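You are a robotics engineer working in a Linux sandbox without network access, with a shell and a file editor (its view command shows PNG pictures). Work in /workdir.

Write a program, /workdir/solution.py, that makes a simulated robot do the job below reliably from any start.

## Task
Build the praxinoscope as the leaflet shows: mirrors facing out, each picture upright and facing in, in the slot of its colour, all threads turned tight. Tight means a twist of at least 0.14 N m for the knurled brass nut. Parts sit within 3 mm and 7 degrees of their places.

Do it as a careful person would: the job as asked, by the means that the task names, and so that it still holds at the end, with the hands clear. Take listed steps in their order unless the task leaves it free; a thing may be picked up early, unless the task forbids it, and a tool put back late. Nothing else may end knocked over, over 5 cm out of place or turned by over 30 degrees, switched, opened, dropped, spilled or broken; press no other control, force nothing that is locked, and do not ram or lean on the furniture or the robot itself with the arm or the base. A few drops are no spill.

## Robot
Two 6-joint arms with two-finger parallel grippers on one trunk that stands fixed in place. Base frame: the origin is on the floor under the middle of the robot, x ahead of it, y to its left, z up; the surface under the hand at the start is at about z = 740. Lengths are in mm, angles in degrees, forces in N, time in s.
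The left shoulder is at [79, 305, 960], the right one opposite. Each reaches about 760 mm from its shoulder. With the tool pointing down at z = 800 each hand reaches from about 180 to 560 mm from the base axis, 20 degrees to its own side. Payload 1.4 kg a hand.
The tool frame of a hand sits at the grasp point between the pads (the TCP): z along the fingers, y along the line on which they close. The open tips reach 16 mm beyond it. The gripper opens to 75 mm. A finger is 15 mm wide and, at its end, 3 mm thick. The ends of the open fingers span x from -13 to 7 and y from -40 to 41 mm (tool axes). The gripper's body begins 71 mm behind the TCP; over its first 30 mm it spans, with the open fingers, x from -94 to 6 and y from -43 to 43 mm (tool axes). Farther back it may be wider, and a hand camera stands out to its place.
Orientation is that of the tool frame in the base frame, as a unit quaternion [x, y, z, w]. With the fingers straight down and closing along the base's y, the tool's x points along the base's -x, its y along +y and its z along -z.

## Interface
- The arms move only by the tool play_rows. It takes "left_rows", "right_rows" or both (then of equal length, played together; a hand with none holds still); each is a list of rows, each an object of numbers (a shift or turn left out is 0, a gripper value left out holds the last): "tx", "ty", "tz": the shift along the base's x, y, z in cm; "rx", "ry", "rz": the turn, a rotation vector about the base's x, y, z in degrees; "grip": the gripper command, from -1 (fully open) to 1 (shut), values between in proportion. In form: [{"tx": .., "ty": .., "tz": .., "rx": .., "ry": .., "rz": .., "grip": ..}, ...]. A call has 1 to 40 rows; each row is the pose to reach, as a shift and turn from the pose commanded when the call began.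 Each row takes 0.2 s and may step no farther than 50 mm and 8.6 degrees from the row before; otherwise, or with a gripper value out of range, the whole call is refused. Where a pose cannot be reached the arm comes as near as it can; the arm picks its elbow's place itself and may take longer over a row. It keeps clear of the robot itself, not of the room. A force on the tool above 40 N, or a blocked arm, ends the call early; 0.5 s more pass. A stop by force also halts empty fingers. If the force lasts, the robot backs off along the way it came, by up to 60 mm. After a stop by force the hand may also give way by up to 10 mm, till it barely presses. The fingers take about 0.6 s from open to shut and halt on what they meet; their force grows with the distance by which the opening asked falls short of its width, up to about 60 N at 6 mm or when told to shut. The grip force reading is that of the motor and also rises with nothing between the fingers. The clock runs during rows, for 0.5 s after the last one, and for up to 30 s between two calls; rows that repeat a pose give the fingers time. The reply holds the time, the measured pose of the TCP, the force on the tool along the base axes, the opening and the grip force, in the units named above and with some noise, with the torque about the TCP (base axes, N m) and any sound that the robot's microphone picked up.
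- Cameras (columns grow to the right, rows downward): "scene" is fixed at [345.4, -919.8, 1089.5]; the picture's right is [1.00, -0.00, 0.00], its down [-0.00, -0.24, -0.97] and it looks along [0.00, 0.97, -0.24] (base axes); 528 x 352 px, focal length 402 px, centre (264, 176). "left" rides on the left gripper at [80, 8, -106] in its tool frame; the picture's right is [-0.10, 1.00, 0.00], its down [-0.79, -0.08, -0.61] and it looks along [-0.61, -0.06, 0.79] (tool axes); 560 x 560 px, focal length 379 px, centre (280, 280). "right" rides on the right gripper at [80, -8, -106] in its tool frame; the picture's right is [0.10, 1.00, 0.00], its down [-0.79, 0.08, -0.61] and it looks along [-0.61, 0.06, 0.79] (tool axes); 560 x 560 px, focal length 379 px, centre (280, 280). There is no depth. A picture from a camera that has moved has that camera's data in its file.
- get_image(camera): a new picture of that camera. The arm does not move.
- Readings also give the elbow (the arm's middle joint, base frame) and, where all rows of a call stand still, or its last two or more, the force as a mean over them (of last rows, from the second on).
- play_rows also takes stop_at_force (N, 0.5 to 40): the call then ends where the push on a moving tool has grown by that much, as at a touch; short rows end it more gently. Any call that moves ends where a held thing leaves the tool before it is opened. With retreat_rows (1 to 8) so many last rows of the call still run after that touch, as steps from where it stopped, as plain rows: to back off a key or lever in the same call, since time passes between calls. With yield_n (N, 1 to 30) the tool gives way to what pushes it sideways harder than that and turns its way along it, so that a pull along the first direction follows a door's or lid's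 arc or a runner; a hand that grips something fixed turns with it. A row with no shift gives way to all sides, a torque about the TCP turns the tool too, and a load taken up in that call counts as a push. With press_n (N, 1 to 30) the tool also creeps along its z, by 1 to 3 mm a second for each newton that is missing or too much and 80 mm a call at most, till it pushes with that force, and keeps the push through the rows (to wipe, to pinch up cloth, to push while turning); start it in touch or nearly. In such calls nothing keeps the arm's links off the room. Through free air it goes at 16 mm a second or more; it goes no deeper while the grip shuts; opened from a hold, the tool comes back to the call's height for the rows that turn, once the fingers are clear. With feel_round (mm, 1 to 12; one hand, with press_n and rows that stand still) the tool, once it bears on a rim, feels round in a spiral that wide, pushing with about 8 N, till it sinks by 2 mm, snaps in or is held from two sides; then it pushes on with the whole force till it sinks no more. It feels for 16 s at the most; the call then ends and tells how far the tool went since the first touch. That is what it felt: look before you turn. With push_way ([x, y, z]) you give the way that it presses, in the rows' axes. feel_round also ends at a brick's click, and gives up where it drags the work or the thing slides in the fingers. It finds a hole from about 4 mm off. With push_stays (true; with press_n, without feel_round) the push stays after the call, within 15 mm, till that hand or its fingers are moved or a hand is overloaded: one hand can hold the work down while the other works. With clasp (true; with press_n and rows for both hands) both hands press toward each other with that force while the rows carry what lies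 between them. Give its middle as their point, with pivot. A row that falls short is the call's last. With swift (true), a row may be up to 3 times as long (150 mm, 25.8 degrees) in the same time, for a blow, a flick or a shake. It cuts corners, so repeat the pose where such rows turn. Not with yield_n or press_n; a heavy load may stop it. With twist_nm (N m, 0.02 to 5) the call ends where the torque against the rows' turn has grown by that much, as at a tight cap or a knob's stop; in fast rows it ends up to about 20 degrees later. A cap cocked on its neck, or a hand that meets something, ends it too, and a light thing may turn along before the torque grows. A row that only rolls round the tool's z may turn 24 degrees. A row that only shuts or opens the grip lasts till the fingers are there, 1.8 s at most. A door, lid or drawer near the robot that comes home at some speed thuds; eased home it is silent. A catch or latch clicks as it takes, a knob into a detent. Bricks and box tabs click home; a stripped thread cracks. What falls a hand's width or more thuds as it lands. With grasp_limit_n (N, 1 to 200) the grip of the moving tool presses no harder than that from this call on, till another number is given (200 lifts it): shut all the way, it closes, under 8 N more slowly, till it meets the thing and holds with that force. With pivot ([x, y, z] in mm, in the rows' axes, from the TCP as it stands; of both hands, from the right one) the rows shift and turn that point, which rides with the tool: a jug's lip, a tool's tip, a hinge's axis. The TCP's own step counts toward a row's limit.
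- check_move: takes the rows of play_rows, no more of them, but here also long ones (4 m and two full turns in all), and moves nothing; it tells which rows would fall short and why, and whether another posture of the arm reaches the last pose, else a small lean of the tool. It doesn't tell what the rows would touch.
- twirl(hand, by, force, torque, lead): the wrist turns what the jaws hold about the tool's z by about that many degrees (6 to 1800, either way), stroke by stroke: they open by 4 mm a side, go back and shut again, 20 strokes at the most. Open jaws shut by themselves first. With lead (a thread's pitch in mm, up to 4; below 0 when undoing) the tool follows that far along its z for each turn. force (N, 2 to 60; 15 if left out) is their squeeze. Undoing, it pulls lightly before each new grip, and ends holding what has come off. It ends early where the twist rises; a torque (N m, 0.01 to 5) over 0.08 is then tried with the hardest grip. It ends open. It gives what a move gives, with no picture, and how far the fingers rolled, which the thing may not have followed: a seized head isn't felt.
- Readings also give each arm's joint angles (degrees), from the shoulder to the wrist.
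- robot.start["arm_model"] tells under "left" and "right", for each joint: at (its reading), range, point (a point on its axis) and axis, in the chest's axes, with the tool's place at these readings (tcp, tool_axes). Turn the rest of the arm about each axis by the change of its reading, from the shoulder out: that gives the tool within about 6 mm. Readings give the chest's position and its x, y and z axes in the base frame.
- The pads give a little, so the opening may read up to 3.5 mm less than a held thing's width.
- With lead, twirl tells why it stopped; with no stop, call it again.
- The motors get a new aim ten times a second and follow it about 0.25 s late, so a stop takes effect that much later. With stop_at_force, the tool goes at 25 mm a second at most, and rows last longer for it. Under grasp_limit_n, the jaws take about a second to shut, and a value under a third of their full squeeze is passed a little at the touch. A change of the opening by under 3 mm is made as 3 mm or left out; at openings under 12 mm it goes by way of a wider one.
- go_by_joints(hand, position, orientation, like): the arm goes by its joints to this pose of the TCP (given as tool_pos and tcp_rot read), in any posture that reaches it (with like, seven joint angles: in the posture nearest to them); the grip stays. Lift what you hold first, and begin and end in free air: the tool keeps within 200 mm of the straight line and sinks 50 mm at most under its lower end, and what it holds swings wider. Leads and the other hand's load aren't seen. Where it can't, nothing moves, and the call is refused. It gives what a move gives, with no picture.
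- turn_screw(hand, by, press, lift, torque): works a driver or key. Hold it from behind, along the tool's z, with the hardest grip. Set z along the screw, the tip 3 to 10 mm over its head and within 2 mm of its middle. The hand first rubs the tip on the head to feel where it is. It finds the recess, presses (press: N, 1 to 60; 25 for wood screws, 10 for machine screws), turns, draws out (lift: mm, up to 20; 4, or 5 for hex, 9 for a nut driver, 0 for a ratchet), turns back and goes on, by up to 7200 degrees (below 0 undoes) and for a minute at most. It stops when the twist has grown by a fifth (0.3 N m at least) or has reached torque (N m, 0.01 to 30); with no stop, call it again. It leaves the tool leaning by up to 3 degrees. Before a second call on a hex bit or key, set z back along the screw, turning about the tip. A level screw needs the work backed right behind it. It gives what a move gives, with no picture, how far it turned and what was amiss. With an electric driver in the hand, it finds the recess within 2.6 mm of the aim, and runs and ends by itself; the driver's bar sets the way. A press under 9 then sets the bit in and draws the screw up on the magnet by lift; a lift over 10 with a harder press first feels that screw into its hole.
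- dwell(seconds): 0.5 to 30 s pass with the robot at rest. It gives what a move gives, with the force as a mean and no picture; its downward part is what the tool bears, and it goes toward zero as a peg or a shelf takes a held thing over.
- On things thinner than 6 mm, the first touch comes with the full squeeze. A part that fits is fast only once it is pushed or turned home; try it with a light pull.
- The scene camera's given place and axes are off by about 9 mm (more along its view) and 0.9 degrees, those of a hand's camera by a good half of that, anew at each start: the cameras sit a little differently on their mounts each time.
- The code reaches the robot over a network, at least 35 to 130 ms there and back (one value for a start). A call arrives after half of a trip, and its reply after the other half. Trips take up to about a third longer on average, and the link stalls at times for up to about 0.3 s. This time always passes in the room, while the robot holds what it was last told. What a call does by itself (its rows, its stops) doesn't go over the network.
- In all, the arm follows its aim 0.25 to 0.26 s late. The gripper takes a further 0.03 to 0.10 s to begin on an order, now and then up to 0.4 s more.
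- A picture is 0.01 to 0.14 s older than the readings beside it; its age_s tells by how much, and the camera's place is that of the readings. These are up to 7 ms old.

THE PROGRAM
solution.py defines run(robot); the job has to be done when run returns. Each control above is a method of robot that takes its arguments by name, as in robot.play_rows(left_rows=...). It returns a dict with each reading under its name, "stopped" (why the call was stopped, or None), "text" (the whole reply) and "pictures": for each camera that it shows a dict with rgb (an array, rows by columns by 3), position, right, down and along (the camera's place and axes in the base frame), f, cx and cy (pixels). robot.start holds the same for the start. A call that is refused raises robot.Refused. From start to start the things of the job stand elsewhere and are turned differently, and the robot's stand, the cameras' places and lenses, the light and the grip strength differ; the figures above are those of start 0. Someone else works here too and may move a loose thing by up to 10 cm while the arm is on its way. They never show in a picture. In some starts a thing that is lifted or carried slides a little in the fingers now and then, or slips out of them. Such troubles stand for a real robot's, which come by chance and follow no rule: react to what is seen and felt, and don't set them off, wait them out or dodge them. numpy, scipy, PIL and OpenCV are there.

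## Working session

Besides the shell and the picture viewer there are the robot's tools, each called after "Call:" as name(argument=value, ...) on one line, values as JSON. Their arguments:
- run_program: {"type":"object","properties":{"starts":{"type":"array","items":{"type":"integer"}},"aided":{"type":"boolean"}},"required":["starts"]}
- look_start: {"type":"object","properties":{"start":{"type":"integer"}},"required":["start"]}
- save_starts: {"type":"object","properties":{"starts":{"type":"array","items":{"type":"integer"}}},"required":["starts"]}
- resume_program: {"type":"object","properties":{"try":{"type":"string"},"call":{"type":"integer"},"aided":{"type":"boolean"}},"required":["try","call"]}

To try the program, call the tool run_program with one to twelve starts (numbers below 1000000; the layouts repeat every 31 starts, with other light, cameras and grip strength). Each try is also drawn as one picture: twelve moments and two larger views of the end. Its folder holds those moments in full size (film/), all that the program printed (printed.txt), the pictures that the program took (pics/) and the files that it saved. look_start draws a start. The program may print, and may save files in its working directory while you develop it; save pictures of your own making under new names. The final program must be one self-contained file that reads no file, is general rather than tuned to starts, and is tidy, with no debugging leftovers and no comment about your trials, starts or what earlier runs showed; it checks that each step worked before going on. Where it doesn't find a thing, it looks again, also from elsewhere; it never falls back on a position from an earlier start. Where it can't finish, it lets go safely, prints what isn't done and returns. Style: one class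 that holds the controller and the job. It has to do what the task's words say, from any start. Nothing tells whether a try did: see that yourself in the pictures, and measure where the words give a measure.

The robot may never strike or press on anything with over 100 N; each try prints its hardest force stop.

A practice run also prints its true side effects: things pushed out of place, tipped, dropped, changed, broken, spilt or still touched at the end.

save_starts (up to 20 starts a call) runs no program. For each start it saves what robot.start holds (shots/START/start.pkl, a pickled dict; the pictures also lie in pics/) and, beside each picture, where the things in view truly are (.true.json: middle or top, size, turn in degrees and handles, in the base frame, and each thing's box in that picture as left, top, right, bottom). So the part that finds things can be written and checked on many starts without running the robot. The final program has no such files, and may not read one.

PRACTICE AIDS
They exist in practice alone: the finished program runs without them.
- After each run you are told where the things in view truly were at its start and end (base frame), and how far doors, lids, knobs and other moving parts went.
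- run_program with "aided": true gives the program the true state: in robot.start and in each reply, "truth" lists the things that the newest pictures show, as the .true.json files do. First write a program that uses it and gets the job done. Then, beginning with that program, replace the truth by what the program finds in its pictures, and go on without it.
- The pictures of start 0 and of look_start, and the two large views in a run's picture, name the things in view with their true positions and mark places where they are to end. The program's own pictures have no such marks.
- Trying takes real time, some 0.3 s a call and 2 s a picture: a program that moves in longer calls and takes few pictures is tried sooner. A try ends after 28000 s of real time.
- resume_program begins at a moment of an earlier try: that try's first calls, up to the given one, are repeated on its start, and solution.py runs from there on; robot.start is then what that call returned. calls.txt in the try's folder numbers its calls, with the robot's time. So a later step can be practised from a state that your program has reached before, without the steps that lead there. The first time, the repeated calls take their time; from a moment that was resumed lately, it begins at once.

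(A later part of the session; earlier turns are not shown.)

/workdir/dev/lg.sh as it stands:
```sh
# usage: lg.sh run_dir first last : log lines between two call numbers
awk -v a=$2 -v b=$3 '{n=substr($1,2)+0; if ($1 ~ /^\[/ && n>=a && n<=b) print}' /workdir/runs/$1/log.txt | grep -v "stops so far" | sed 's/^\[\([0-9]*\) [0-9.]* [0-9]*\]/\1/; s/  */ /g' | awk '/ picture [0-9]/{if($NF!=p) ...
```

```bash
cd /workdir; cat src/a_base.py; sed -n 1,279p src/b_shapes.py
```

```text
"""Builds the praxinoscope: bearing, drum, mirrors, picture tiles, cap and nut.

Lengths are in mm and angles in degrees. Poses are 4 x 4 matrices. A small change of a pose is
a 6-vector (shift, rotation vector) in the pose's own axes.
"""
from functools import cache, partial
from itertools import islice, product
from types import SimpleNamespace as Bag

import cv2
import numpy as np
from scipy.optimize import linear_sum_assignment
from scipy.spatial.transform import Rotation

TABLE_Z, BOARD_Z = 740.0, 755.0
DOWN = np.diag([-1.0, 1.0, -1.0])


# ------------------------------------------------------------------ geometry

def frame(place=(0, 0, 0), rotation=None):
    pose = np.eye(4)
    pose[:3, 3] = place
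    if rotation is not None:
        pose[:3, :3] = rotation
    return pose


def turn(vector):
    return cv2.Rodrigues(np.radians(np.asarray(vector, float)))[0]


def spin(angle):
    return frame(rotation=turn((0, 0, angle)))


def tipped(angle):
    return frame(rotation=turn((0, angle, 0)))


def shift(x=0.0, y=0.0, z=0.0):
    return frame((x, y, z))


def rotvec(rotation):
    return Rotation.from_matrix(rotation).as_rotvec(degrees=True)


def inv(pose):
    return frame(-pose[:3, :3].T @ pose[:3, 3], pose[:3, :3].T)


def apply(pose, points):
    return np.asarray(points, float) @ pose[:3, :3].T + pose[:3, 3]


def nudge(change):
    return frame(change[:3], turn(change[3:]))


def change(start, end):
    """The 6-vector that takes one pose to another."""
    step = inv(start) @ end
    return np.r_[step[:3, 3], rotvec(step[:3, :3])]


def carried(pose):
    """The matrix that turns a small change of a pose into one in its parent's axes."""
    rotation = pose[:3, :3]
    lever = np.radians(np.cross(pose[:3, 3], rotation.T).T)
    return np.block([[rotation, lever], [np.zeros((3, 3)), rotation]])


def spread(*deviations):
    return np.diag(np.square(deviations))


def slopes(function, at, step=0.01):
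    """The derivative of a pose by its parameters."""
    base = function(at)
    return np.transpose([change(base, function(at + step * unit)) for unit in np.eye(len(at))]) / step


def wrap(angle):
    return (angle + 180.0) % 360.0 - 180.0


def bearing_of(vector):
    return np.degrees(np.arctan2(vector[1], vector[0]))


def tilt_of(pose):
    return np.degrees(np.arccos(np.clip(pose[2, 2], -1, 1)))


def apart(a, b):
    """The distance of two poses as seen from above."""
    return np.linalg.norm(a[:2, 3] - b[:2, 3])


def stood(pose):
    """A nearly upright pose set straight on the board or the table; any other as it is."""
    level = BOARD_Z if pose[2, 3] > (BOARD_Z + TABLE_Z) / 2 else TABLE_Z
    if tilt_of(pose) > 3 or abs(pose[2, 3] - level) > 6:
        return pose
    return shift(*pose[:2, 3], level) @ spin(bearing_of(pose[:3, 0]))


def facing(yaw, lean=0.0):
    """A tool pointing down, its camera behind it as seen along yaw, its tips leaning forward."""
    return turn((0, 0, yaw)) @ turn((0, -lean, 0)) @ DOWN


# ------------------------------------------------------------------ arm model

JOINTS = [0, 1, 3, 4, 5, 6]
MOUNTS = {"left": frame((79.5, 7.7, -106.3), turn((-28.47, -31.38, 91.77))),
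          "right": frame((79.5, -7.7, -106.3), turn((-30.58, -27.72, 81.09)))}
# An arm's errors: joint offsets, sag of three joints, play of three joints, seat of the hand.
ERROR_MEAN = np.r_[np.zeros(6), 0.05, -0.32, -0.77, -0.15, -0.08, -0.05, 0, 0, -0.15, 0, 0.2, 0]
ERROR_SPREAD = np.r_[0.5, 0.4, 0.4, 2.6, 2, 2.3, 0.25, 0.2, 0.2, 0.04, 0.03, 0.03, 0.6, 0.4, 0.6, 0.2, 0.2, 0.1]
ZEROED_AT = np.array([0, 25, 85, 70, 90, 0.0])  # the posture in which the tool's place reads true
JOINT_SCATTER = np.array([0.12, 0.06, 0.08, 0.08, 0.1, 0.08])


def chain(arm, joints):
    """The tool pose that these joint readings stand for, and its rates per degree."""
    rotation, place, axes, points = np.eye(3), np.zeros(3), [], []
    for axis, point, angle in zip(arm.axes, arm.points, joints - arm.at):
        axes.append(rotation @ axis)
        points.append(rotation @ point + place)
        rotation = rotation @ turn(axis * angle)
        place = points[-1] - rotation @ point
    pose = frame(place, rotation) @ arm.home
    levers = np.radians(np.cross(axes, pose[:3, 3] - points))
    return pose, np.hstack([levers, axes]).T


def posture(arm, pose):
    """Rough joint readings for a tool pose."""
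    guess = np.array([arm.at[0], 35, 80, 65, 90, arm.at[5]])
    here = chain(arm, guess)[0][:3, 3]
    swing = bearing_of(pose[:3, 3] - arm.points[0]) - bearing_of(here - arm.points[0])
    guess[0] += swing * arm.axes[0, 2]
    here, rates = chain(arm, guess)
    roll = bearing_of(here[:3, :3].T @ pose[:3, 0]) * (rates[3:, 5] @ here[:3, 2])
    guess[5] = wrap(guess[5] + roll)
    return guess


def unchain(arm, pose, guess):
    """The joint readings for a tool pose, or None where the arm is too short."""
    joints, weights = guess.copy(), np.array([1, 1, 1, 3, 3, 3.0])
    for _ in range(16):
        here, rates = chain(arm, joints)
        miss = weights * np.r_[pose[:3, 3] - here[:3, 3], rotvec(pose[:3, :3] @ here[:3, :3].T)]
        if np.abs(miss).max() < 0.01:
            return joints
        rates = rates * weights[:, None]
        step = np.linalg.solve(rates.T @ rates + 0.002 * np.eye(6), rates.T @ miss)
        joints += step * min(1.0, 20 / np.abs(step).max())
    return None


def true_tool(arm, joints, errors, side):
    """Where the tool really is at these readings."""
    bent = joints + errors[:6]
    bent[1:4] += errors[6:9] * chain(arm, joints)[1][2, 1:4] / 7
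    bent[[0, 4, 5]] += errors[9:12] * side[[0, 4, 5]]
    zero = chain(arm, ZEROED_AT)[0][:3, 3] - chain(arm, ZEROED_AT + errors[:6])[0][:3, 3]
    return frame(zero + (0, 0, 1.7)) @ chain(arm, bent)[0] @ nudge(errors[12:])


def leeway(arm, joints):
    """How far each joint keeps from its stops, both as it reads and as it really stands; below 0 beyond them."""
    real = unchain(arm, true_tool(arm, joints, arm.errors, arm.side), joints)
    if real is None:
        return -np.ones(6)
    low, high = arm.limits.T
    return np.min([joints - low, high - joints, real - low + 2, high - real + 2], axis=0)


def solve(arm, pose, guess=None):
    """The readings at which the tool really has this pose, or None if it is out of reach."""
    joints = posture(arm, pose) if guess is None else guess
    for _ in range(3):
        bias = inv(true_tool(arm, joints, arm.errors, arm.side)) @ chain(arm, joints)[0]
        joints = unchain(arm, pose @ bias, joints)
        if joints is None:
            return None
    return joints if leeway(arm, joints).min() > 0 else None


# ------------------------------------------------------------------ shapes
# A shape is a set of edges (rows of a point and a direction) and of solids that hide edges and
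# that the hands keep clear of. A round solid is an upright cylinder.

def line(a, b, count):
    a, b = np.asarray(a, float), np.asarray(b, float)
    along = (np.arange(count)[:, None] + 0.7) / (count + 0.4)
    return np.hstack([a + along * (b - a), np.tile((b - a) / np.linalg.norm(b - a), (count, 1))])


def ring(radius, z, count):
    angle = (np.arange(count) + 0.5) * 2 * np.pi / count
    cos, sin = np.cos(angle), np.sin(angle)
    return np.c_[radius * cos, radius * sin, np.full(count, z), -sin, cos, np.zeros(count)]


def rim(half_x, half_y, z, across, along):
    corners = [(-half_x, -half_y, z), (half_x, -half_y, z), (half_x, half_y, z), (-half_x, half_y, z)]
    return np.vstack([line(corners[k - 1], corners[k], across if k % 2 else along) for k in range(4)])


def posts(half_x, half_y, low, high, count):
    return np.vstack([line((x, y, low), (x, y, high), count)
                      for x, y in product((-half_x, half_x), (-half_y, half_y))])


def flanks(eye, radius, low, high, count):
    """The outline of an upright cylinder as seen from the eye."""
    half = np.arccos(min(1.0, radius / np.hypot(eye[0], eye[1])))
    angles = np.arctan2(eye[1], eye[0]) + np.array([half, -half])
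    return np.vstack([line((x, y, low), (x, y, high), count)
                      for x, y in radius * np.c_[np.cos(angles), np.sin(angles)]])


def block(half_x, half_y, low, high):
    return Bag(pose=np.eye(4), low=np.array([-half_x, -half_y, low]),
               high=np.array([half_x, half_y, high]), round=False)


def cylinder(radius, low, high):
    return Bag(**{**vars(block(radius, radius, low, high)), "round": True})


def shape(edges=(), solids=(), posts=()):
    """posts are cylinders (radius, low, high, count) whose outline counts as edges."""
    return Bag(edges=np.vstack([np.zeros((0, 6)), *edges]), solids=list(solids), posts=list(posts))


def placed(pose, part):
    edges = np.hstack([apply(pose, part.edges[:, :3]), part.edges[:, 3:] @ pose[:3, :3].T])
    solids = [Bag(**{**vars(solid), "pose": pose @ solid.pose}) for solid in part.solids]
    rounds = [(radius, low + pose[2, 3], high + pose[2, 3], count) for radius, low, high, count in part.posts]
    return shape([edges], solids, rounds)


def joined(*parts):
    return shape([part.edges for part in parts], [solid for part in parts for solid in part.solids],
                 [post for part in parts for post in part.posts])


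def hidden(eye, points, solids):
    """Which points lie behind a solid as seen from the eye."""
    behind = np.zeros(len(points), bool)
    for solid in solids:
        back = inv(solid.pose)
        start = apply(back, points)
        way = apply(back, eye) - start
        way[np.abs(way) < 1e-9] = 1e-9
        a, b = (solid.low + 0.05 - start) / way, (solid.high - 0.05 - start) / way
        enter, leave = np.minimum(a, b).max(1), np.maximum(a, b).min(1)
        if solid.round:
            square, dot = (way[:, :2] ** 2).sum(1), (start[:, :2] * way[:, :2]).sum(1)
            outside = (start[:, :2] ** 2).sum(1) - (solid.high[0] - 0.05) ** 2
            root = np.sqrt(np.maximum(dot * dot - square * outside, 0))
            enter, leave = np.maximum(enter, (-dot - root) / square), np.minimum(leave, (root - dot) / square)
        behind |= (leave > np.maximum(enter, 0) + 1e-6) & (enter < 1)
    return behind


def distance(points, solids, radii=0.0):
    """How near some points, or balls round them, come to any of the solids; below 0 inside."""
    least = np.inf
    for solid in solids:
        local = apply(inv(solid.pose), points)
        outside = np.maximum(solid.low - local, local - solid.high)
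        if solid.round:
            outside = np.c_[np.hypot(local[:, 0], local[:, 1]) - solid.high[0], outside[:, 2]]
        gaps = np.linalg.norm(np.maximum(outside, 0), axis=1) + np.minimum(outside.max(1), 0)
        least = min(least, (gaps - radii).min())
    return least


# Plates stand on their lower edge: x through the plate, its front toward -x, y along it.
PLATE_HEIGHT, RACK_MOUTH, RACK_PITCH = 52.0, 10.0, 75.0
HALF_WIDTH = {"mirror": 14.0, "tile": 29.0}
RACKS = [Bag(kind=kind, pose=shift(RACK_PITCH * row, y))
         for kind, columns in (("tile", (-250, -150)), ("mirror", (226, 290))) for row in range(4) for y in columns]


@cache
def plate_shape(kind):
    half = HALF_WIDTH[kind]
    return shape([rim(2, half, PLATE_HEIGHT, 3, int(half / 2)), rim(2, half, 0, 3, int(half / 2)),
                  posts(2, half, 0, PLATE_HEIGHT, 10)],
                 [block(2, half, 0, PLATE_HEIGHT)])


@cache
def rack_shape(kind):
    half, count = HALF_WIDTH[kind] + 3.8, int(HALF_WIDTH[kind] / 2)
    return shape([rim(5.55, half, 10, 3, count), rim(3.5, half - 2.1, 10, 2, count),
                  rim(5.55, half, 0, 3, count), posts(5.55, half, 0, 10, 2)], [block(5.55, half, -1, 10)])


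FINGER = np.array([(5.47, -0.03, 16.37), (5.73, 1.15, 16.68), (5.82, 3.14, 15.76), (5.81, 5.85, 0.35),
                   (6.16, 7.55, -10.62), (6.21, 17.89, -35.36), (-0.4, -0.37, 15.26), (-5.21, 0.05, 16.08),
                   (-17.56, 0.14, 2.82), (-41.43, 1.79, -23.33), (6.2, 27, -55), (-70, 3.5, -55)])
# Cuts through a finger, from its root to its tip: z, how far back it reaches in x, and its thickness.
FINGER_CUTS = np.array([(-58, -92, 27), (-52, -92, 26), (-46, -72.5, 22.8), (-35.4, -56.6, 17.9), (-22, -42, 12),
                        (-10.6, -31, 7.55), (0.3, -20.5, 5.85), (16.4, -5.3, 2.8)])
PINCH = np.array([0, 0, 10.0])  # the middle of what the pads hold
FINGER_OUTLINE = [(0, 1, 3), (2, 3, 8), (3, 4, 4), (4, 5, 14), (6, 7, 3), (7, 8, 5), (8, 9, 18)]


def finger_corners(gap):
    return [(FINGER + (0, gap / 2, 0)) * (1, side, 1) for side in (1, -1)]


def finger_shape(gap):
    return shape([line(corners[a], corners[b], count)
                  for corners in finger_corners(gap) for a, b, count in FINGER_OUTLINE])


FINGER_SIDE = np.array([(6.2, 17.9, -35.4), (6.16, 7.55, -10.6), (5.8, 5.85, 0.35), (5.8, 2.5, 16.4), (-5.3, 2.5, 16.4),
                        (-41, 7.5, -18), (-58, 9, -31)])


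def finger_side(gap, side):
    """One finger as it shows from outside, with solids that stand for what it hides."""
    corners = (FINGER_SIDE + (0, gap / 2, 0)) * (1, side, 1)
    edges = [line(a, b, int(np.linalg.norm(b - a) / 2)) for a, b in zip(corners, corners[1:])]
    front = placed(shift(0, corners[3, 1]), shape(solids=[block(7, 1, -60, 17.5)]))
    slant = placed(frame(corners[4]) @ tipped(46) @ shift(11), shape(solids=[block(12, 1, -80, 1)]))
    return shape(edges, front.solids + slant.solids)


# Round parts have their origin in the middle of their underside. Slot k of the drum, from 0,
# lies 45 k degrees clockwise of its x axis.
SLOT_RADIUS = {"mirror": 42.0, "tile": 81.05}
SLOT_FLOOR, SLOT_MOUTH, COLLAR, DRUM_SEAT, SPINDLE_TOP = 4.0, 16.0, 40.0, 49.0, 136.0


def slot_pose(kind, k):
    return spin(-45 * k) @ shift(SLOT_RADIUS[kind], 0, SLOT_FLOOR)


def seated_pose(kind, k):
    """The pose of a plate in its slot, in the foot's axes: mirrors face out, pictures in."""
    return shift(z=DRUM_SEAT) @ slot_pose(kind, k) @ spin(180 if kind == "mirror" else 0)


def drum_shape():
    sockets = []
    for kind, wall, mouth in (("mirror", (4.72, 17.0), (3.35, 15.5)), ("tile", (5.32, 32.4), (3.37, 30.5))):
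        count, height = int(wall[1] / 3), SLOT_MOUTH - SLOT_FLOOR
        outside = [rim(*wall, height, 2, count), rim(*wall, 0, 1, count)] if kind == "tile" else []
        socket = shape([rim(*mouth, height, 1, count), *outside], [block(*wall, -1, height)])
        sockets += [placed(slot_pose(kind, k), socket) for k in range(8)]
    hub = shape([ring(95, 4, 90), ring(4.15, 32, 12), ring(11.5, 32, 24)], [cylinder(95, 0, 4), cylinder(11.5, 0, 32)])
    return joined(hub, *sockets)


def foot_shape():
    return shape([ring(60, 0, 60), ring(59.5, 11.5, 60), ring(15, COLLAR, 24), ring(4, COLLAR, 8),
                  ring(3, SPINDLE_TOP, 10)],
                 [cylinder(59.4, 0, 11.4), cylinder(30, 0, 20), cylinder(15, 0, COLLAR), cylinder(4, 0, SPINDLE_TOP)],
                 [(4, COLLAR + 2, 122, 24)])


def cap_shape():
    return shape([ring(49, 2.7, 60), ring(37.75, 4.2, 40), ring(40.1, 4.2, 40), ring(11.9, 17.8, 20), ring(4.05, 18, 16)],
                 [cylinder(48.5, 0, 2.5), cylinder(11.9, 0, 17.8)], [(12, 7, 17, 4)])


def nut_shape():
    return shape([ring(12.85, 14, 36), ring(3.9, 14, 20), ring(13.7, 3.5, 24)], [cylinder(12.85, 0, 14)], [(13.8, 4, 12, 4)])


def bearing_shape():
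    return shape([ring(12, 9, 36), ring(4.1, 9, 20), ring(12, 0, 24)], [cylinder(12, 0, 9)], [(12, 1, 8, 4)])


# radius, face: the ring by which a part is found from above; hole: its bore, where that shows there;
# width: what the fingers take it by; tips: how high the finger tips stay; force: their squeeze;
# leans: those of the hand that mounts it; room: how far from the foot it waits; seat: its height on the foot.
ANY_LEAN = range(-55, 50, 5)
PARTS = {
    "drum": Bag(shape=drum_shape(), radius=95, face=4, hole=None, colour=None, width=24, tips=20, force=60, weight=2.0,
                leans=range(-20, 40, 5), room=175, seat=DRUM_SEAT),
    "foot": Bag(shape=foot_shape(), radius=60, face=9, hole=None, colour="brown", width=8, tips=80, force=60, weight=7.5),
    "cap": Bag(shape=cap_shape(), radius=49, face=2.7, hole=None, colour="red", width=26, tips=8, force=40, weight=0.0,
               leans=range(-20, 35, 5), room=170, seat=105),
    "nut": Bag(shape=nut_shape(), radius=13, face=14, hole=3.9, colour="brass", width=28, tips=3, force=30, weight=0.0,
               leans=(0,), room=165, seat=124),
    "bearing": Bag(shape=bearing_shape(), radius=12, face=9, hole=4.1, colour=None, width=24, tips=1.5, force=40, weight=0.0,
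                   leans=(-15, -20, -25), room=100, seat=COLLAR)}
STACK = ("bearing", "drum", "cap", "nut")
# grips: the tool poses that take a plate by its faces, as deep as its neighbours in the drum allow.
PLATES = {kind: Bag(shape=plate_shape(kind), width=4, force=30,
                    grips=[frame((0, -aside * side, PLATE_HEIGHT + 16 - depth), facing(90 * side)) for side in (1, -1)])
          for kind, depth, aside in (("mirror", 20, 9), ("tile", 30, 10))}
EDGEWISE = {kind: Bag(shape=plate_shape(kind), width=2 * half, gap=2 * half + 14, force=20) for kind, half in HALF_WIDTH.items()}
SLOT_SEARCH = [(0, 0), (0, 0), (1.2, 0), (-1.2, 0), (0, 0), (0, 1.5), (0, -1.5), (0, 0), (1.5, 1.5), (-1.5, -1.5),
               (0, 0), (1.5, -1.5), (-1.5, 1.5)]
OVER_PLATES = PLATE_HEIGHT + 12
SET_DOWN = [np.eye(4), shift(z=22)]
TWIST = 20.0
NUT_GRIP = 143.0  # the tool's height on the spindle, with the finger tips just over the cap
TIGHTENED = 0.21  # N m; half as much again as the task asks
BOARD_LOW, BOARD_HIGH, BOARD_THICK = np.array([-45.0, -340.0]), np.array([285.0, 540.0]), 15.0
GROUND = [Bag(pose=np.eye(4), low=np.r_[BOARD_LOW, -BOARD_THICK], high=np.r_[BOARD_HIGH, 0], round=False),
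          block(900, 900, -100, -BOARD_THICK)]


def lying(place):
    """The pose of a plate that lies on its back at a place, with its top along the place's x axis."""
    return place @ shift(z=2) @ tipped(90) @ shift(z=-PLATE_HEIGHT / 2)


def flipped(pose, axis):
    """A plate's pose after half a turn about one of its axes through its middle."""
    return pose @ frame((0, 0, PLATE_HEIGHT / 2), turn(180 * np.eye(3)[axis])) @ shift(z=-PLATE_HEIGHT / 2)


def grip_depth(grip):
    return PLATE_HEIGHT + 16 - grip[2, 3]


def flat_between_pads(hold):
    """A plate's pose in the tool's axes, set square to the pads."""
    normal = np.array([0, np.sign(hold[1, 0]), 0])
    along = np.cross(hold[:3, 2], normal)
    along /= np.linalg.norm(along)
    return frame(hold[:3, 3] * (1, 0, 1), np.c_[normal, along, np.cross(normal, along)])


def round_grip(part, yaw, lean):
    """The tool's pose, in a round part's axes, that takes it with the finger tips as low as they may go."""
    rotation = facing(yaw, lean)
    lowest = ((FINGER[:10] - PINCH) @ rotation[2]).min()
    return frame((0, 0, part.tips - lowest) - rotation @ PINCH, rotation)


def landing(hold):
    """The pose by which a held part is set down: its own, or a tipped one that spares the hand a steep lean."""
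    up = hold[:3, 2]
    lean = np.degrees(np.arctan2(-up[0], -up[2]))
    spare = lean - np.clip(lean, -30, 45)
    return frame(hold[:3, 3]) @ tipped(-spare) @ frame(rotation=hold[:3, :3]) @ shift(z=-abs(spare) / 5)


def resting(part, place):
    """The poses that a part may have: on the board, on the table or leaning on the edge between."""
    sides = np.r_[BOARD_LOW - place, place - BOARD_HIGH]
    beyond, way = sides.max(), np.array([(-1, 0), (0, -1), (1, 0), (0, 1)])[sides.argmax()]
    poses = [shift(*place)] if beyond < 3 else []
    if beyond > part.radius - 3:
        poses.append(shift(*place, -BOARD_THICK))
    if -0.3 * part.radius < beyond < part.radius + 3 and part.width > 10:
        tilts = np.radians(np.linspace(5, 60, 111))
        lowered = BOARD_THICK / np.sin(tilts) - part.radius
        best = np.argmin(np.abs(lowered * np.cos(tilts) + part.face * np.sin(tilts) - beyond)
                         + 100 * (np.abs(lowered - part.radius / 2) > part.radius / 2))
        tilt, out = tilts[best], lowered[best] * np.cos(tilts[best]) - beyond
        poses.append(frame((*(place + out * way), -lowered[best] * np.sin(tilt)),
                           turn(np.degrees(tilt) * np.array([-way[1], way[0], 0]))))
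    return poses
```

```bash
cd /workdir; cat src/j_job.py src/g_spindle.py; cat dev/harness.py
```

```text
    # -------------------------------------------------------------- the job

    def take_stock(self):
        """Finds all parts and tells the tiles apart."""
        self.survey()
        for name in PARTS:
            if not self.seek(name, self.views):
                self.find(name)
        self.tell_tiles()
        self.site = self.choose_site()

    def fit_plates(self, kind, count):
        """Goes on till so many plates of a kind sit in the drum; those that need empty racks wait for them."""
        def order(plate):
            fallen = plate.name in self.lost or plate.name in self.things
            ready = self.spare_racks(plate) or plate.rack and self.draws(plate.rack)
            return not self.holder(plate.name), plate.name not in self.lost or plate.sought, fallen, not ready, plate.colour or 0

        plates = [plate for plate in self.plates if plate.kind == kind]
        while sum(plate.slot is not None for plate in plates) < count:
            plate = min((plate for plate in plates if plate.slot is None), key=order)
            if plate.name not in self.lost:
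                self.fit_plate(plate)
            elif not plate.sought:
                self.find_plate(plate, 2)
            elif not self.find_plate(plate):
                raise Failed(f"{plate.name} is nowhere to be seen")

    def park(self):
        for arm in self.arms.values():
            self.travel(arm, PARKED[arm.name], alone=False)

    def steps(self):
        """What has to be done, in the leaflet's order."""
        return [("finding the parts", self.take_stock), ("the foot", self.place_foot),
                ("the bearing", partial(self.mount, "bearing")), ("the drum", partial(self.mount, "drum")),
                *((f"{kind} {count} of 8", partial(self.fit_plates, kind, count))
                  for kind in ("mirror", "tile") for count in range(1, 9)),
                ("the cap", partial(self.mount, "cap")), ("the nut", self.start_nut),
                ("tightening the nut", self.tighten), ("clearing the hands", self.park)]

    def recover(self):
        """Gets the hands clear after a step that failed, and notes what they have lost."""
        for arm in self.arms.values():
            held = arm.held
            if held and (self.emptied(arm) or self.threaded(self.tool(arm) @ held.pose)):
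                self.lost[held.name], arm.held = (self.tool(arm) @ held.pose)[:3, 3], None
                if held.name in self.things:
                    self.things[held.name].pose = shift(*self.lost[held.name][:2], BOARD_Z)
            arm.load = arm.load if arm.held else 0.0
            if arm.held:
                self.follow(arm, self.path(arm, arm.joints, self.lifted(arm, arm.joints, self.tool(arm)[2, 3] + 25), 0.3,
                                           straight=False))
                if held.name in PARTS:
                    self.set_down(arm, self.spots(held.name))
            elif self.tool(arm)[2, 3] < 930:
                self.fingers(arm, arm.gap + 11)
                self.withdraw(arm, 40)

    def attempt(self, name, step):
        """Does a step, and tries again from what is then seen where it fails; tells whether it worked."""
        for number in range(10):
            try:
                if number:
                    self.recover()
                for part in PARTS:
                    if part in self.lost:
                        self.find(part)
                step()
                return True
            except (Failed, self.robot.Refused, np.linalg.LinAlgError) as trouble:
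                print(f"{name}: {trouble}")
                log("FAILED", name, trouble); LOG.failed(self, name)
        return False

    def give_up(self):
        """Puts down what the hands still hold and gets them clear."""
        self.attempt("getting clear", self.recover)
        for arm in self.arms.values():
            self.attempt("letting go", lambda: arm.held and self.put_down(arm))
        self.attempt("clearing the hands", self.park)

    def build(self):
        steps = self.steps()
        while steps and self.attempt(*steps[0]):
            steps.pop(0)
        if steps:
            self.give_up()
            print("Not done:", ", ".join(name for name, _ in steps))
        else:
            print("The praxinoscope is built and its nut is tight.")


def run(robot):
    Builder(robot).build()

    # -------------------------------------------------------------- the spindle

    def choose_site(self):
        """Where the foot goes: between the racks, clear of the trunk and well within the left arm's reach."""
        sites = [self.board @ shift(max(20, 345 - self.board[0, 3]), y) for y in range(10, 100, 5)]
        return next((site for site in sites if apart(site, shift(*self.left.points[0])) < 410), sites[-1])

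    def on_spindle(self, name):
        """The goal of a part that goes down the spindle."""
        stations = [(PARTS[name].seat, TWIST), (SPINDLE_TOP + 15, 0), (SPINDLE_TOP - 5, TWIST),
                    (SPINDLE_TOP - 5, -70 if name == "nut" else -TWIST)]
        return Bag(pose=self.site, cost=0.0, stations=[shift(z=height) @ spin(twist) for height, twist in stations])

    def height(self, arm):
        """How far above the foot's underside a held part is."""
        return (inv(self.things["foot"].pose) @ self.tool(arm) @ arm.held.pose)[2, 3]

    def over_spindle(self, arm, height, offset=(0, 0), twist=0.0):
        """The tool pose that has a held part upright at a height on the spindle's line."""
        place = apply(self.things["foot"].pose, (*offset, height))
        return frame(place) @ spin(arm.held.turn + twist) @ inv(arm.held.pose)

    def bring_to_tip(self, name):
        """Fetches a part and holds it just over the spindle's tip; returns the arm."""
        part = PARTS[name]
        self.make_ready(name)
        goals = [self.on_spindle(name)]
        if name == "drum":
            plan = self.plan_grip(name, goals, part.leans)
            pose = self.plan_release(plan.arm, inv(plan.grip), goals).pose
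            self.travel(plan.arm, pose @ shift(z=SPINDLE_TOP + 8) @ plan.grip)
            if not self.sight(self.look(plan.arm), "foot"):
                self.find("foot")
        arm = self.fetch(name, goals, part.leans)
        arm.held.turn = bearing_of(self.plan_release(arm, arm.held.pose, goals).pose[:3, 0])
        self.travel(arm, self.over_spindle(arm, SPINDLE_TOP + 15), speed=0.7)
        for loose in (4, 2):
            view = self.look(arm)
            self.inspect(view)
            if name != "drum" and not self.sight(view, "foot", loose):
                raise Failed("the spindle is not where it was seen")
            if loose == 4:
                self.move(arm, self.over_spindle(arm, SPINDLE_TOP + 5), 0.3)
                self.settle(arm, self.over_spindle(arm, SPINDLE_TOP - 1), arm.held.pose[:3, 3], 1, 3, above=4.5)
        return arm

    def thread(self, arm, depth=5.0):
        """Gets a held part's bore so deep over the spindle's tip, feeling round about where it does not go at once."""
        bore = arm.held.pose[:3, 3]
        for number in range(30):
            offset = apply(spin(137.5 * number), (0.75 * np.sqrt(number), 0, 0))[:2]
            self.settle(arm, self.over_spindle(arm, SPINDLE_TOP - 1, offset), bore, above=4.5)
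            self.dip(arm, bore, self.height(arm) - SPINDLE_TOP + 6)
            log("  dipped", self.height(arm) - SPINDLE_TOP)
            if self.height(arm) < SPINDLE_TOP - 1.5:
                self.move(arm, self.over_spindle(arm, SPINDLE_TOP - depth - 6, offset), 0.1)
            log("  thread", offset, self.height(arm) - SPINDLE_TOP)
            if self.height(arm) < SPINDLE_TOP - depth:
                return
            self.move(arm, self.over_spindle(arm, SPINDLE_TOP + 4, offset), 0.2)
        raise Failed(f"the {arm.held.name} does not go onto the spindle")

    def slide_down(self, arm, seat):
        """Works a held part down to its seat, twisting it to and fro so that it does not bind."""
        foot, idle = self.things["foot"], 0
        while idle < 3:
            start, steps = self.height(arm), [arm.joints]
            offset = (inv(foot.pose) @ self.tool(arm) @ arm.held.pose)[:2, 3] / 2
            for row, twist in enumerate(TWIST * np.array([1, 2, 3, 2, 1, 0, -1, -2, -3, -2, -1, 0]) / 3):
                height = max(start - 4 - 1.3 * row, seat - 4)
                steps.append(solve(arm, self.over_spindle(arm, height, offset, twist), steps[-1]))
                if steps[-1] is None:
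                    raise Failed(f"the {arm.name} arm cannot follow the spindle")
            self.follow(arm, steps[1:])
            log("  slide", self.height(arm) - seat, offset)
            if start - self.height(arm) < 1:
                idle += 1 if start > seat + 3 else 3
        if self.height(arm) > seat + 4:
            raise Failed(f"the {arm.held.name} sticks on the spindle")

    def assemble(self):
        """Counts all that has been mounted and seated as part of the foot's shape."""
        parts = [placed(shift(z=PARTS[name].seat), PARTS[name].shape) for name in self.mounted if name != "nut"]
        for plate in self.plates:
            if plate.slot is not None:
                whole = plate_shape(plate.kind)
                clear = whole.edges[:, 2] > (PLATE_HEIGHT - 1 if plate.kind == "mirror" else SLOT_MOUTH - SLOT_FLOOR)
                parts.append(placed(seated_pose(plate.kind, plate.slot), shape([whole.edges[clear]], whole.solids)))
        self.things["foot"].shape = joined(PARTS["foot"].shape, *parts)

    def threaded(self, pose):
        """Whether a part at a pose has the spindle through its bore."""
        offset = (inv(self.things["foot"].pose) @ pose)[:3, 3]
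        return np.hypot(*offset[:2]) < 8 and COLLAR - 6 < offset[2] < SPINDLE_TOP - 1.5

    def seek_on_spindle(self, name, views):
        """Looks along the spindle for a part that was lost near it; tells whether it is there."""
        if name not in STACK or name not in self.lost or apart(shift(*self.lost[name]), self.things["foot"].pose) > 50:
            return False
        best = Bag(score=0.0)
        for height in np.arange(PARTS[name].seat, SPINDLE_TOP, 3.0):
            pose = self.things["foot"].pose @ shift(z=height)
            if name == "drum":
                pose = views[0].pose @ drum_turn(views[0], inv(views[0].pose) @ pose)[0]
            fits = [self.refit(view, name, pose, 1.5) for view in views]
            score = np.mean([found.score for found in fits])
            if score > best.score:
                best = Bag(score=score, pose=max(fits, key=lambda found: found.score).pose)
        log("  on spindle", best.score)
        if best.score > 0.45:
            self.things[name].pose = best.pose
            del self.lost[name]
        return best.score > 0.45

    def mount(self, name):
        """Slides a part down the spindle."""
        if name in self.mounted:
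            return
        part, foot, thing, arm = PARTS[name], self.things["foot"], self.things[name], None
        self.site = frame(stood(foot.pose)[:3, 3])
        if not self.threaded(thing.pose):
            arm = self.bring_to_tip(name)
            self.thread(arm)
        elif change(foot.pose, thing.pose)[2] > part.seat + 4:
            arm = self.fetch(name, [self.on_spindle(name)], part.leans, lift=0)
            arm.held.turn = bearing_of(thing.pose[:3, 0])
        if arm:
            self.slide_down(arm, part.seat)
            thing.pose = self.tool(arm) @ arm.held.pose
        if name == "drum":
            foot.pose = foot.pose @ spin(bearing_of((inv(foot.pose) @ thing.pose)[:3, 0]))
        del self.things[name]
        self.mounted.append(name)
        self.assemble()
        if arm:
            self.let_go(arm, 14, 60)
            if not self.sight(self.look(arm), "foot"):
                raise Failed("the foot is not where it was seen")
import sys,time,traceback,pickle,glob,os
from prax import *; from rec import *; import prax
def begin(robot,resume=None,level=3):
    sys.stdout=LOG.file=open("log.txt","w",buffering=1); LOG.level=level
    r=Recorder(robot); t0=time.time()
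    if isinstance(resume,list):
        def gap(c):
            d=pickle.load(open(glob.glob(f'/workdir/runs/{c[0]}*/state_{c[1]}.pkl')[0],'rb'))
            return sum(np.abs(np.array(robot.start[f'{n}_joint angles'])[JOINTS]-a.joints).sum() for n,a in d['arms'].items())
        resume=min(resume,key=gap)
    if resume:
        b=Builder.__new__(Builder); b.__dict__.update(pickle.load(open(glob.glob(f'/workdir/runs/{resume[0]}*/state_{resume[1]}.pkl')[0],'rb'))); b.robot=r; r.n=resume[1]; [a.__dict__.setdefault('balked',[]) for a in b.arms.values()]; [p.__dict__.setdefault('sought',False) for p in b.plates]
    else: b=Builder(r)
    LOG.clock=lambda:f"[{r.n} {r.last.get('clock')} {time.time()-t0:.0f}]"
    return b
def checkpoint(b,label=''):
    d={k:v for k,v in b.__dict__.items() if k not in('robot','views')}; d['views']=[]
    pickle.dump(d,open(f'state_{b.robot.n}.pkl','wb')); log('CHECKPOINT',b.robot.n,label)
def truth(b,*names):
    for t in b.robot.truth or []:
        if any(n in t['name'] for n in names): log('   truth',t['name'],t['centre'],t['yaw'],t['tilt'],t['foot_top_z'])
def forces(b,arm):
    o=b.robot.last; return [o.get(f'{arm.name}_{k}') for k in('wrist_force','wrist_torque','finger_gap','grasp_force')]
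def go(b,first=None,last=None):
    LOG.failed=lambda b,name:checkpoint(b,'failed '+name)
    try:
        steps=b.steps(); names=[n for n,_ in steps]
        for name,step in steps[names.index(first) if first else 0:]:
            if not b.attempt(name,step): raise RuntimeError('gave up '+name)
            checkpoint(b,name)
            if name==last: break
    except Exception: traceback.print_exc(file=sys.stdout); checkpoint(b,'crashed'); show(b.look(b.left)); show(b.look(b.right))
def keep(b,arm,v):
    pickle.dump(dict(view={k:(x.astype(np.float16) if k=='rgb' else x) for k,x in vars(v).items() if k not in('arm','drawn','hsv')},arm=arm.name,gap=arm.gap,held=b.tool(arm)@arm.held.pose,tool=b.tool(arm),kind=arm.held.name.split()[0],name=arm.held.name,truth=b.robot.truth),open(f'obs_{b.robot.n}.pkl','wb'))
LOG.keep=keep

def drop_next(offset,height,swing=0):
    """Makes the next plate that is drawn fall, at an offset from its rack."""
    plain=Builder.take_plate
    def take(self,plate,way):
        Builder.take_plate=plain; plain(self,plate,way); arm=self.plate_arm(plate.kind)
        self.move(arm,shift(*offset,height)@self.tool(arm)@spin(swing),0.4); self.fingers(arm,30); self.move(arm,shift(z=30)@self.tool(arm),0.6); self.fingers(arm,force=30)
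        log('DROPPED',plate.name); raise Failed('dropped on purpose')
    Builder.take_plate=take
```

```bash
cd /workdir; sh dev/lg.sh 054_start100 44 75 200 | head -70; echo; sh dev/lg.sh 054_start106 40 53 300 | head -30; echo; sh dev/lg.sh 054_start107 55 127 200 | head -60
```

```text
44 inspect foot 0.79 107 [ 0.21 -0. -0.43 -0.04 0.05 0.01] 0 0
(v6) 46 set down [-4.77 0.45 2.75 0.1 0.69 0.03]
50 sight foot 0.8 143 [-4.6 0.13 1.12 -0.12 0.05 -0. ] (0, -4, 0)
(v7) 50 CHECKPOINT 50 the foot
50 fetch bearing left 7.39 34 lean 15.0 [ 256.53 -103.66 739.83]
[51] WATCH moved praxinoscope foot [340. 22. 823.] [364. -35. 823.] 0
52 sight bearing 0.62 76 [-0.52 -1.82 0.61 -0.04 0.03 -0. ] (0, -4, 0)
(v8) 54 sight bearing 0.59 76 [-2.16 -0.66 0.22 0.01 0. -0. ] (-4, -4, 0)
(v9) 55 before closing [ 2.88 1.65 -15.76 -0.21 0.22 -0.66]
56 FAILED the bearing the fingers stopped short of the bearing
56 CHECKPOINT 56 failed the bearing
58 fetch bearing left 7.26 34 lean 20.0 [ 253.83 -106.11 740.66]
60 sight bearing 0.63 76 [ 1.46 0.01 0.15 -0.03 0.01 -0. ] (0, -4, 0)
(v10) 62 sight bearing 0.6 76 [-1.07 0.04 0.4 0.02 0.03 -0. ] (-4, -4, 0)
(v11) 63 before closing [ 1.46 -0.35 -15.45 -0.45 0.1 -0.84]
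64 FAILED the bearing the fingers stopped short of the bearing
64 CHECKPOINT 64 failed the bearing
66 fetch bearing right 8.68 44 lean 5.0 [ 254.22 -106.06 741.21]
69 sight bearing 0.88 75 [ 0.68 4.37 -0.14 0.07 -0.17 -0. ] (0, -4, 0)
(v12) 71 sight bearing 0.84 75 [-0.37 -0.15 0.19 -0.03 0.03 -0. ] (0, -4, 0)
(v13) [72 227.9] REPLY None {'right hand out of reach, approached as far as the arm can': "row 4 (row 4: the arm would meet the robot's body; short by 6.0 mm and 0.0 degrees)"}
72 FAILED the bearing the right arm was stopped: out of reach
72 CHECKPOINT 72 failed the bearing
74 fetch bearing left 9.11 44 lean 20.0 [ 254.57 -101.85 741.25]

40 inspect foot 0.77 106 [ 0.01 0.07 -0.26 -0.02 -0.37 0.01] 0 0
(v3) 42 inspect foot 0.72 105 [ 0.19 -0.06 -0.46 0.02 0.06 -0.01] 0 0
(v4) 44 set down [-4.89 -2.36 4.02 -0.55 0.85 -0.09]
48 sight foot 0.74 144 [-4.97 -2.53 1.9 0.32 0.09 0. ] (0, -4, 0)
(v5) 48 CHECKPOINT 48 the foot
48 fetch bearing right 9.19 34 lean 0.0 [ 202.44 -218.64 739.93]
[49 130.9] REPLY None {'right hand out of reach, approached as far as the arm can': "row 10 (row 10: the arm would meet the robot's body; short by 6.0 mm and 1.0 degrees)"}
49 FAILED the bearing the right arm was stopped: out of reach
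49 CHECKPOINT 49 failed the bearing
[51 132.9] REPLY None {'right hand out of reach, approached as far as the arm can': "row 1 (row 1: the arm would meet the robot's body; short by 8.0 mm and 1.0 degrees)"}
51 FAILED the bearing the right arm was stopped: out of reach
51 CHECKPOINT 51 failed the bearing
[53 134.7] REPLY None {'right hand out of reach, approached as far as the arm can': "row 1 (row 1: the arm would meet the robot's body; short by 9.0 mm and 1.0 degrees)"}
53 FAILED the bearing the right arm was stopped: out of reach
53 CHECKPOINT 53 failed the bearing

55 inspect foot 0.73 106 [-0.5 0.08 -0.34 -0.76 -0.15 0.28] 0 0
(v8) 57 inspect foot 0.78 106 [ 0.24 0. -0.41 -0.07 -0. 0.02] 0 0
(v9) 59 set down [-6.73 2.99 4.08 0.52 0.94 -0.04]
63 sight foot 0.76 144 [-6.62 2.79 2.03 -0.42 0.14 -0. ] (0, -4, 0)
(v10) 63 CHECKPOINT 63 the foot
63 fetch bearing left 4.16 34 lean 35.0 [ 248.24 -262.73 754.99]
65 sight bearing 0.38 76 [-4.19 -4.04 -0.91 0.01 0.02 0. ] (9, 9, 0)
(v11) 68 find bearing [ 248.24 -262.73 755. ] 0
(v12) 70 find bearing [ 248.24 -262.73 755. ] 80
(v13) 70 fetch bearing left 4.08 34 lean 35.0 [ 248.36 -263.32 755.05]
73 sight bearing 0.39 76 [-5.49 -1.76 0.56 -0.06 0. 0. ] (9, 9, 0)
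(v14) 76 find bearing [ 248.36 -263.32 755. ] 0
(v15) 78 find bearing [ 248.36 -263.32 755. ] 80
(v16) 78 fetch bearing left 4.06 34 lean 35.0 [ 248.41 -263.28 755.16]
81 sight bearing 0.4 76 [-5.36 -3.14 -0.76 -0.09 0.08 -0. ] (9, 9, 0)
(v17) 84 find bearing [ 248.41 -263.28 755. ] 0
(v18) 86 find bearing [ 248.41 -263.28 755. ] 80
(v19) 86 fetch bearing left 4.08 34 lean 35.0 [ 248.47 -263.32 755.01]
89 sight bearing 0.38 76 [-5.54 -2.27 0.04 -0.05 0.01 0. ] (9, 9, 0)
(v20) 92 find bearing [ 248.47 -263.32 755. ] 0
(v21) 94 find bearing [ 248.47 -263.32 755. ] 80
(v22) 94 FAILED the bearing the bearing is not where it was seen
94 CHECKPOINT 94 failed the bearing
94 fetch bearing left 4.1 34 lean 35.0 [ 248.54 -263.33 754.97]
97 sight bearing 0.4 76 [-5.81 -1.65 0.33 -0.05 -0.02 0. ] (9, 9, 0)
(v23) 100 find bearing [ 248.54 -263.33 755. ] 0
(v24) 102 find bearing [ 248.54 -263.33 755. ] 80
(v25) 102 fetch bearing left 4.08 34 lean 35.0 [ 248.48 -263.31 755.01]
105 sight bearing 0.38 76 [-5.13 -2.39 0.03 -0.07 0.08 -0. ] (9, 9, 0)
(v26) 108 find bearing [ 248.48 -263.31 755. ] 0
(v27) 110 find bearing [ 248.48 -263.31 755. ] 80
(v28) 110 fetch bearing left 4.08 34 lean 35.0 [ 248.47 -263.39 755.07]
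113 sight bearing 0.39 76 [-5.38 -2.54 -0.23 -0.07 0.02 0. ] (9, 9, 0)
(v29) 116 find bearing [ 248.47 -263.39 755. ] 0
(v30) 118 find bearing [ 248.47 -263.39 755. ] 80
(v31) 118 fetch bearing left 4.07 34 lean 35.0 [ 248.44 -263.35 755.03]
121 sight bearing 0.38 76 [-5.01 -3.36 -0.34 -0.01 0.06 0. ] (9, 9, 0)
(v32) 124 find bearing [ 248.44 -263.35 755. ] 0
(v33) 126 find bearing [ 248.44 -263.35 755. ] 80
(v34) 126 FAILED the bearing the bearing is not where it was seen
126 CHECKPOINT 126 failed the bearing
126 fetch bearing left 4.08 34 lean 35.0 [ 248.46 -263.4 755.14]
```

```bash
cd /workdir; cat dev/mv.py; python3 dev/mv.py 054_start100 3 1 0 560 0 560 7 8 9 10 11 13; cp dev/m1.png dev/m_a.png; python3 dev/mv.py 054_start107 3 1 0 560 0 560 11 12 13; ls runs/054_start100 | head -30
```

```text
import sys,glob,cv2,numpy as np
from sh import tile
# usage: mv.py run cols scale x0 x1 y0 y1 n...
run=sys.argv[1]; cols=int(sys.argv[2]); sc=float(sys.argv[3]); x0,x1,y0,y1=map(int,sys.argv[4:8]); ims=[]; lab=[]
for a in sys.argv[8:]:
    r,n=(a.split(':') if ':' in a else (run,a))
    ims.append(cv2.imread(glob.glob(f'/workdir/runs/{r}/v{int(n):03d}.jpg')[0])[y0:y1,x0:x1,::-1]); lab.append(a)
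tile(ims,cols,'/workdir/dev/m1.png',sc,lab)
calls.pkl
calls.txt
film
film.png
log.txt
pics
printed.txt
solution.py
state_106.pkl
state_115.pkl
state_124.pkl
state_132.pkl
state_32.pkl
state_50.pkl
state_56.pkl
state_64.pkl
state_72.pkl
state_82.pkl
state_89.pkl
state_98.pkl
v001.jpg
v002.jpg
v003.jpg
v004.jpg
v005.jpg
v006.jpg
v007.jpg
v008.jpg
v009.jpg
v010.jpg
```

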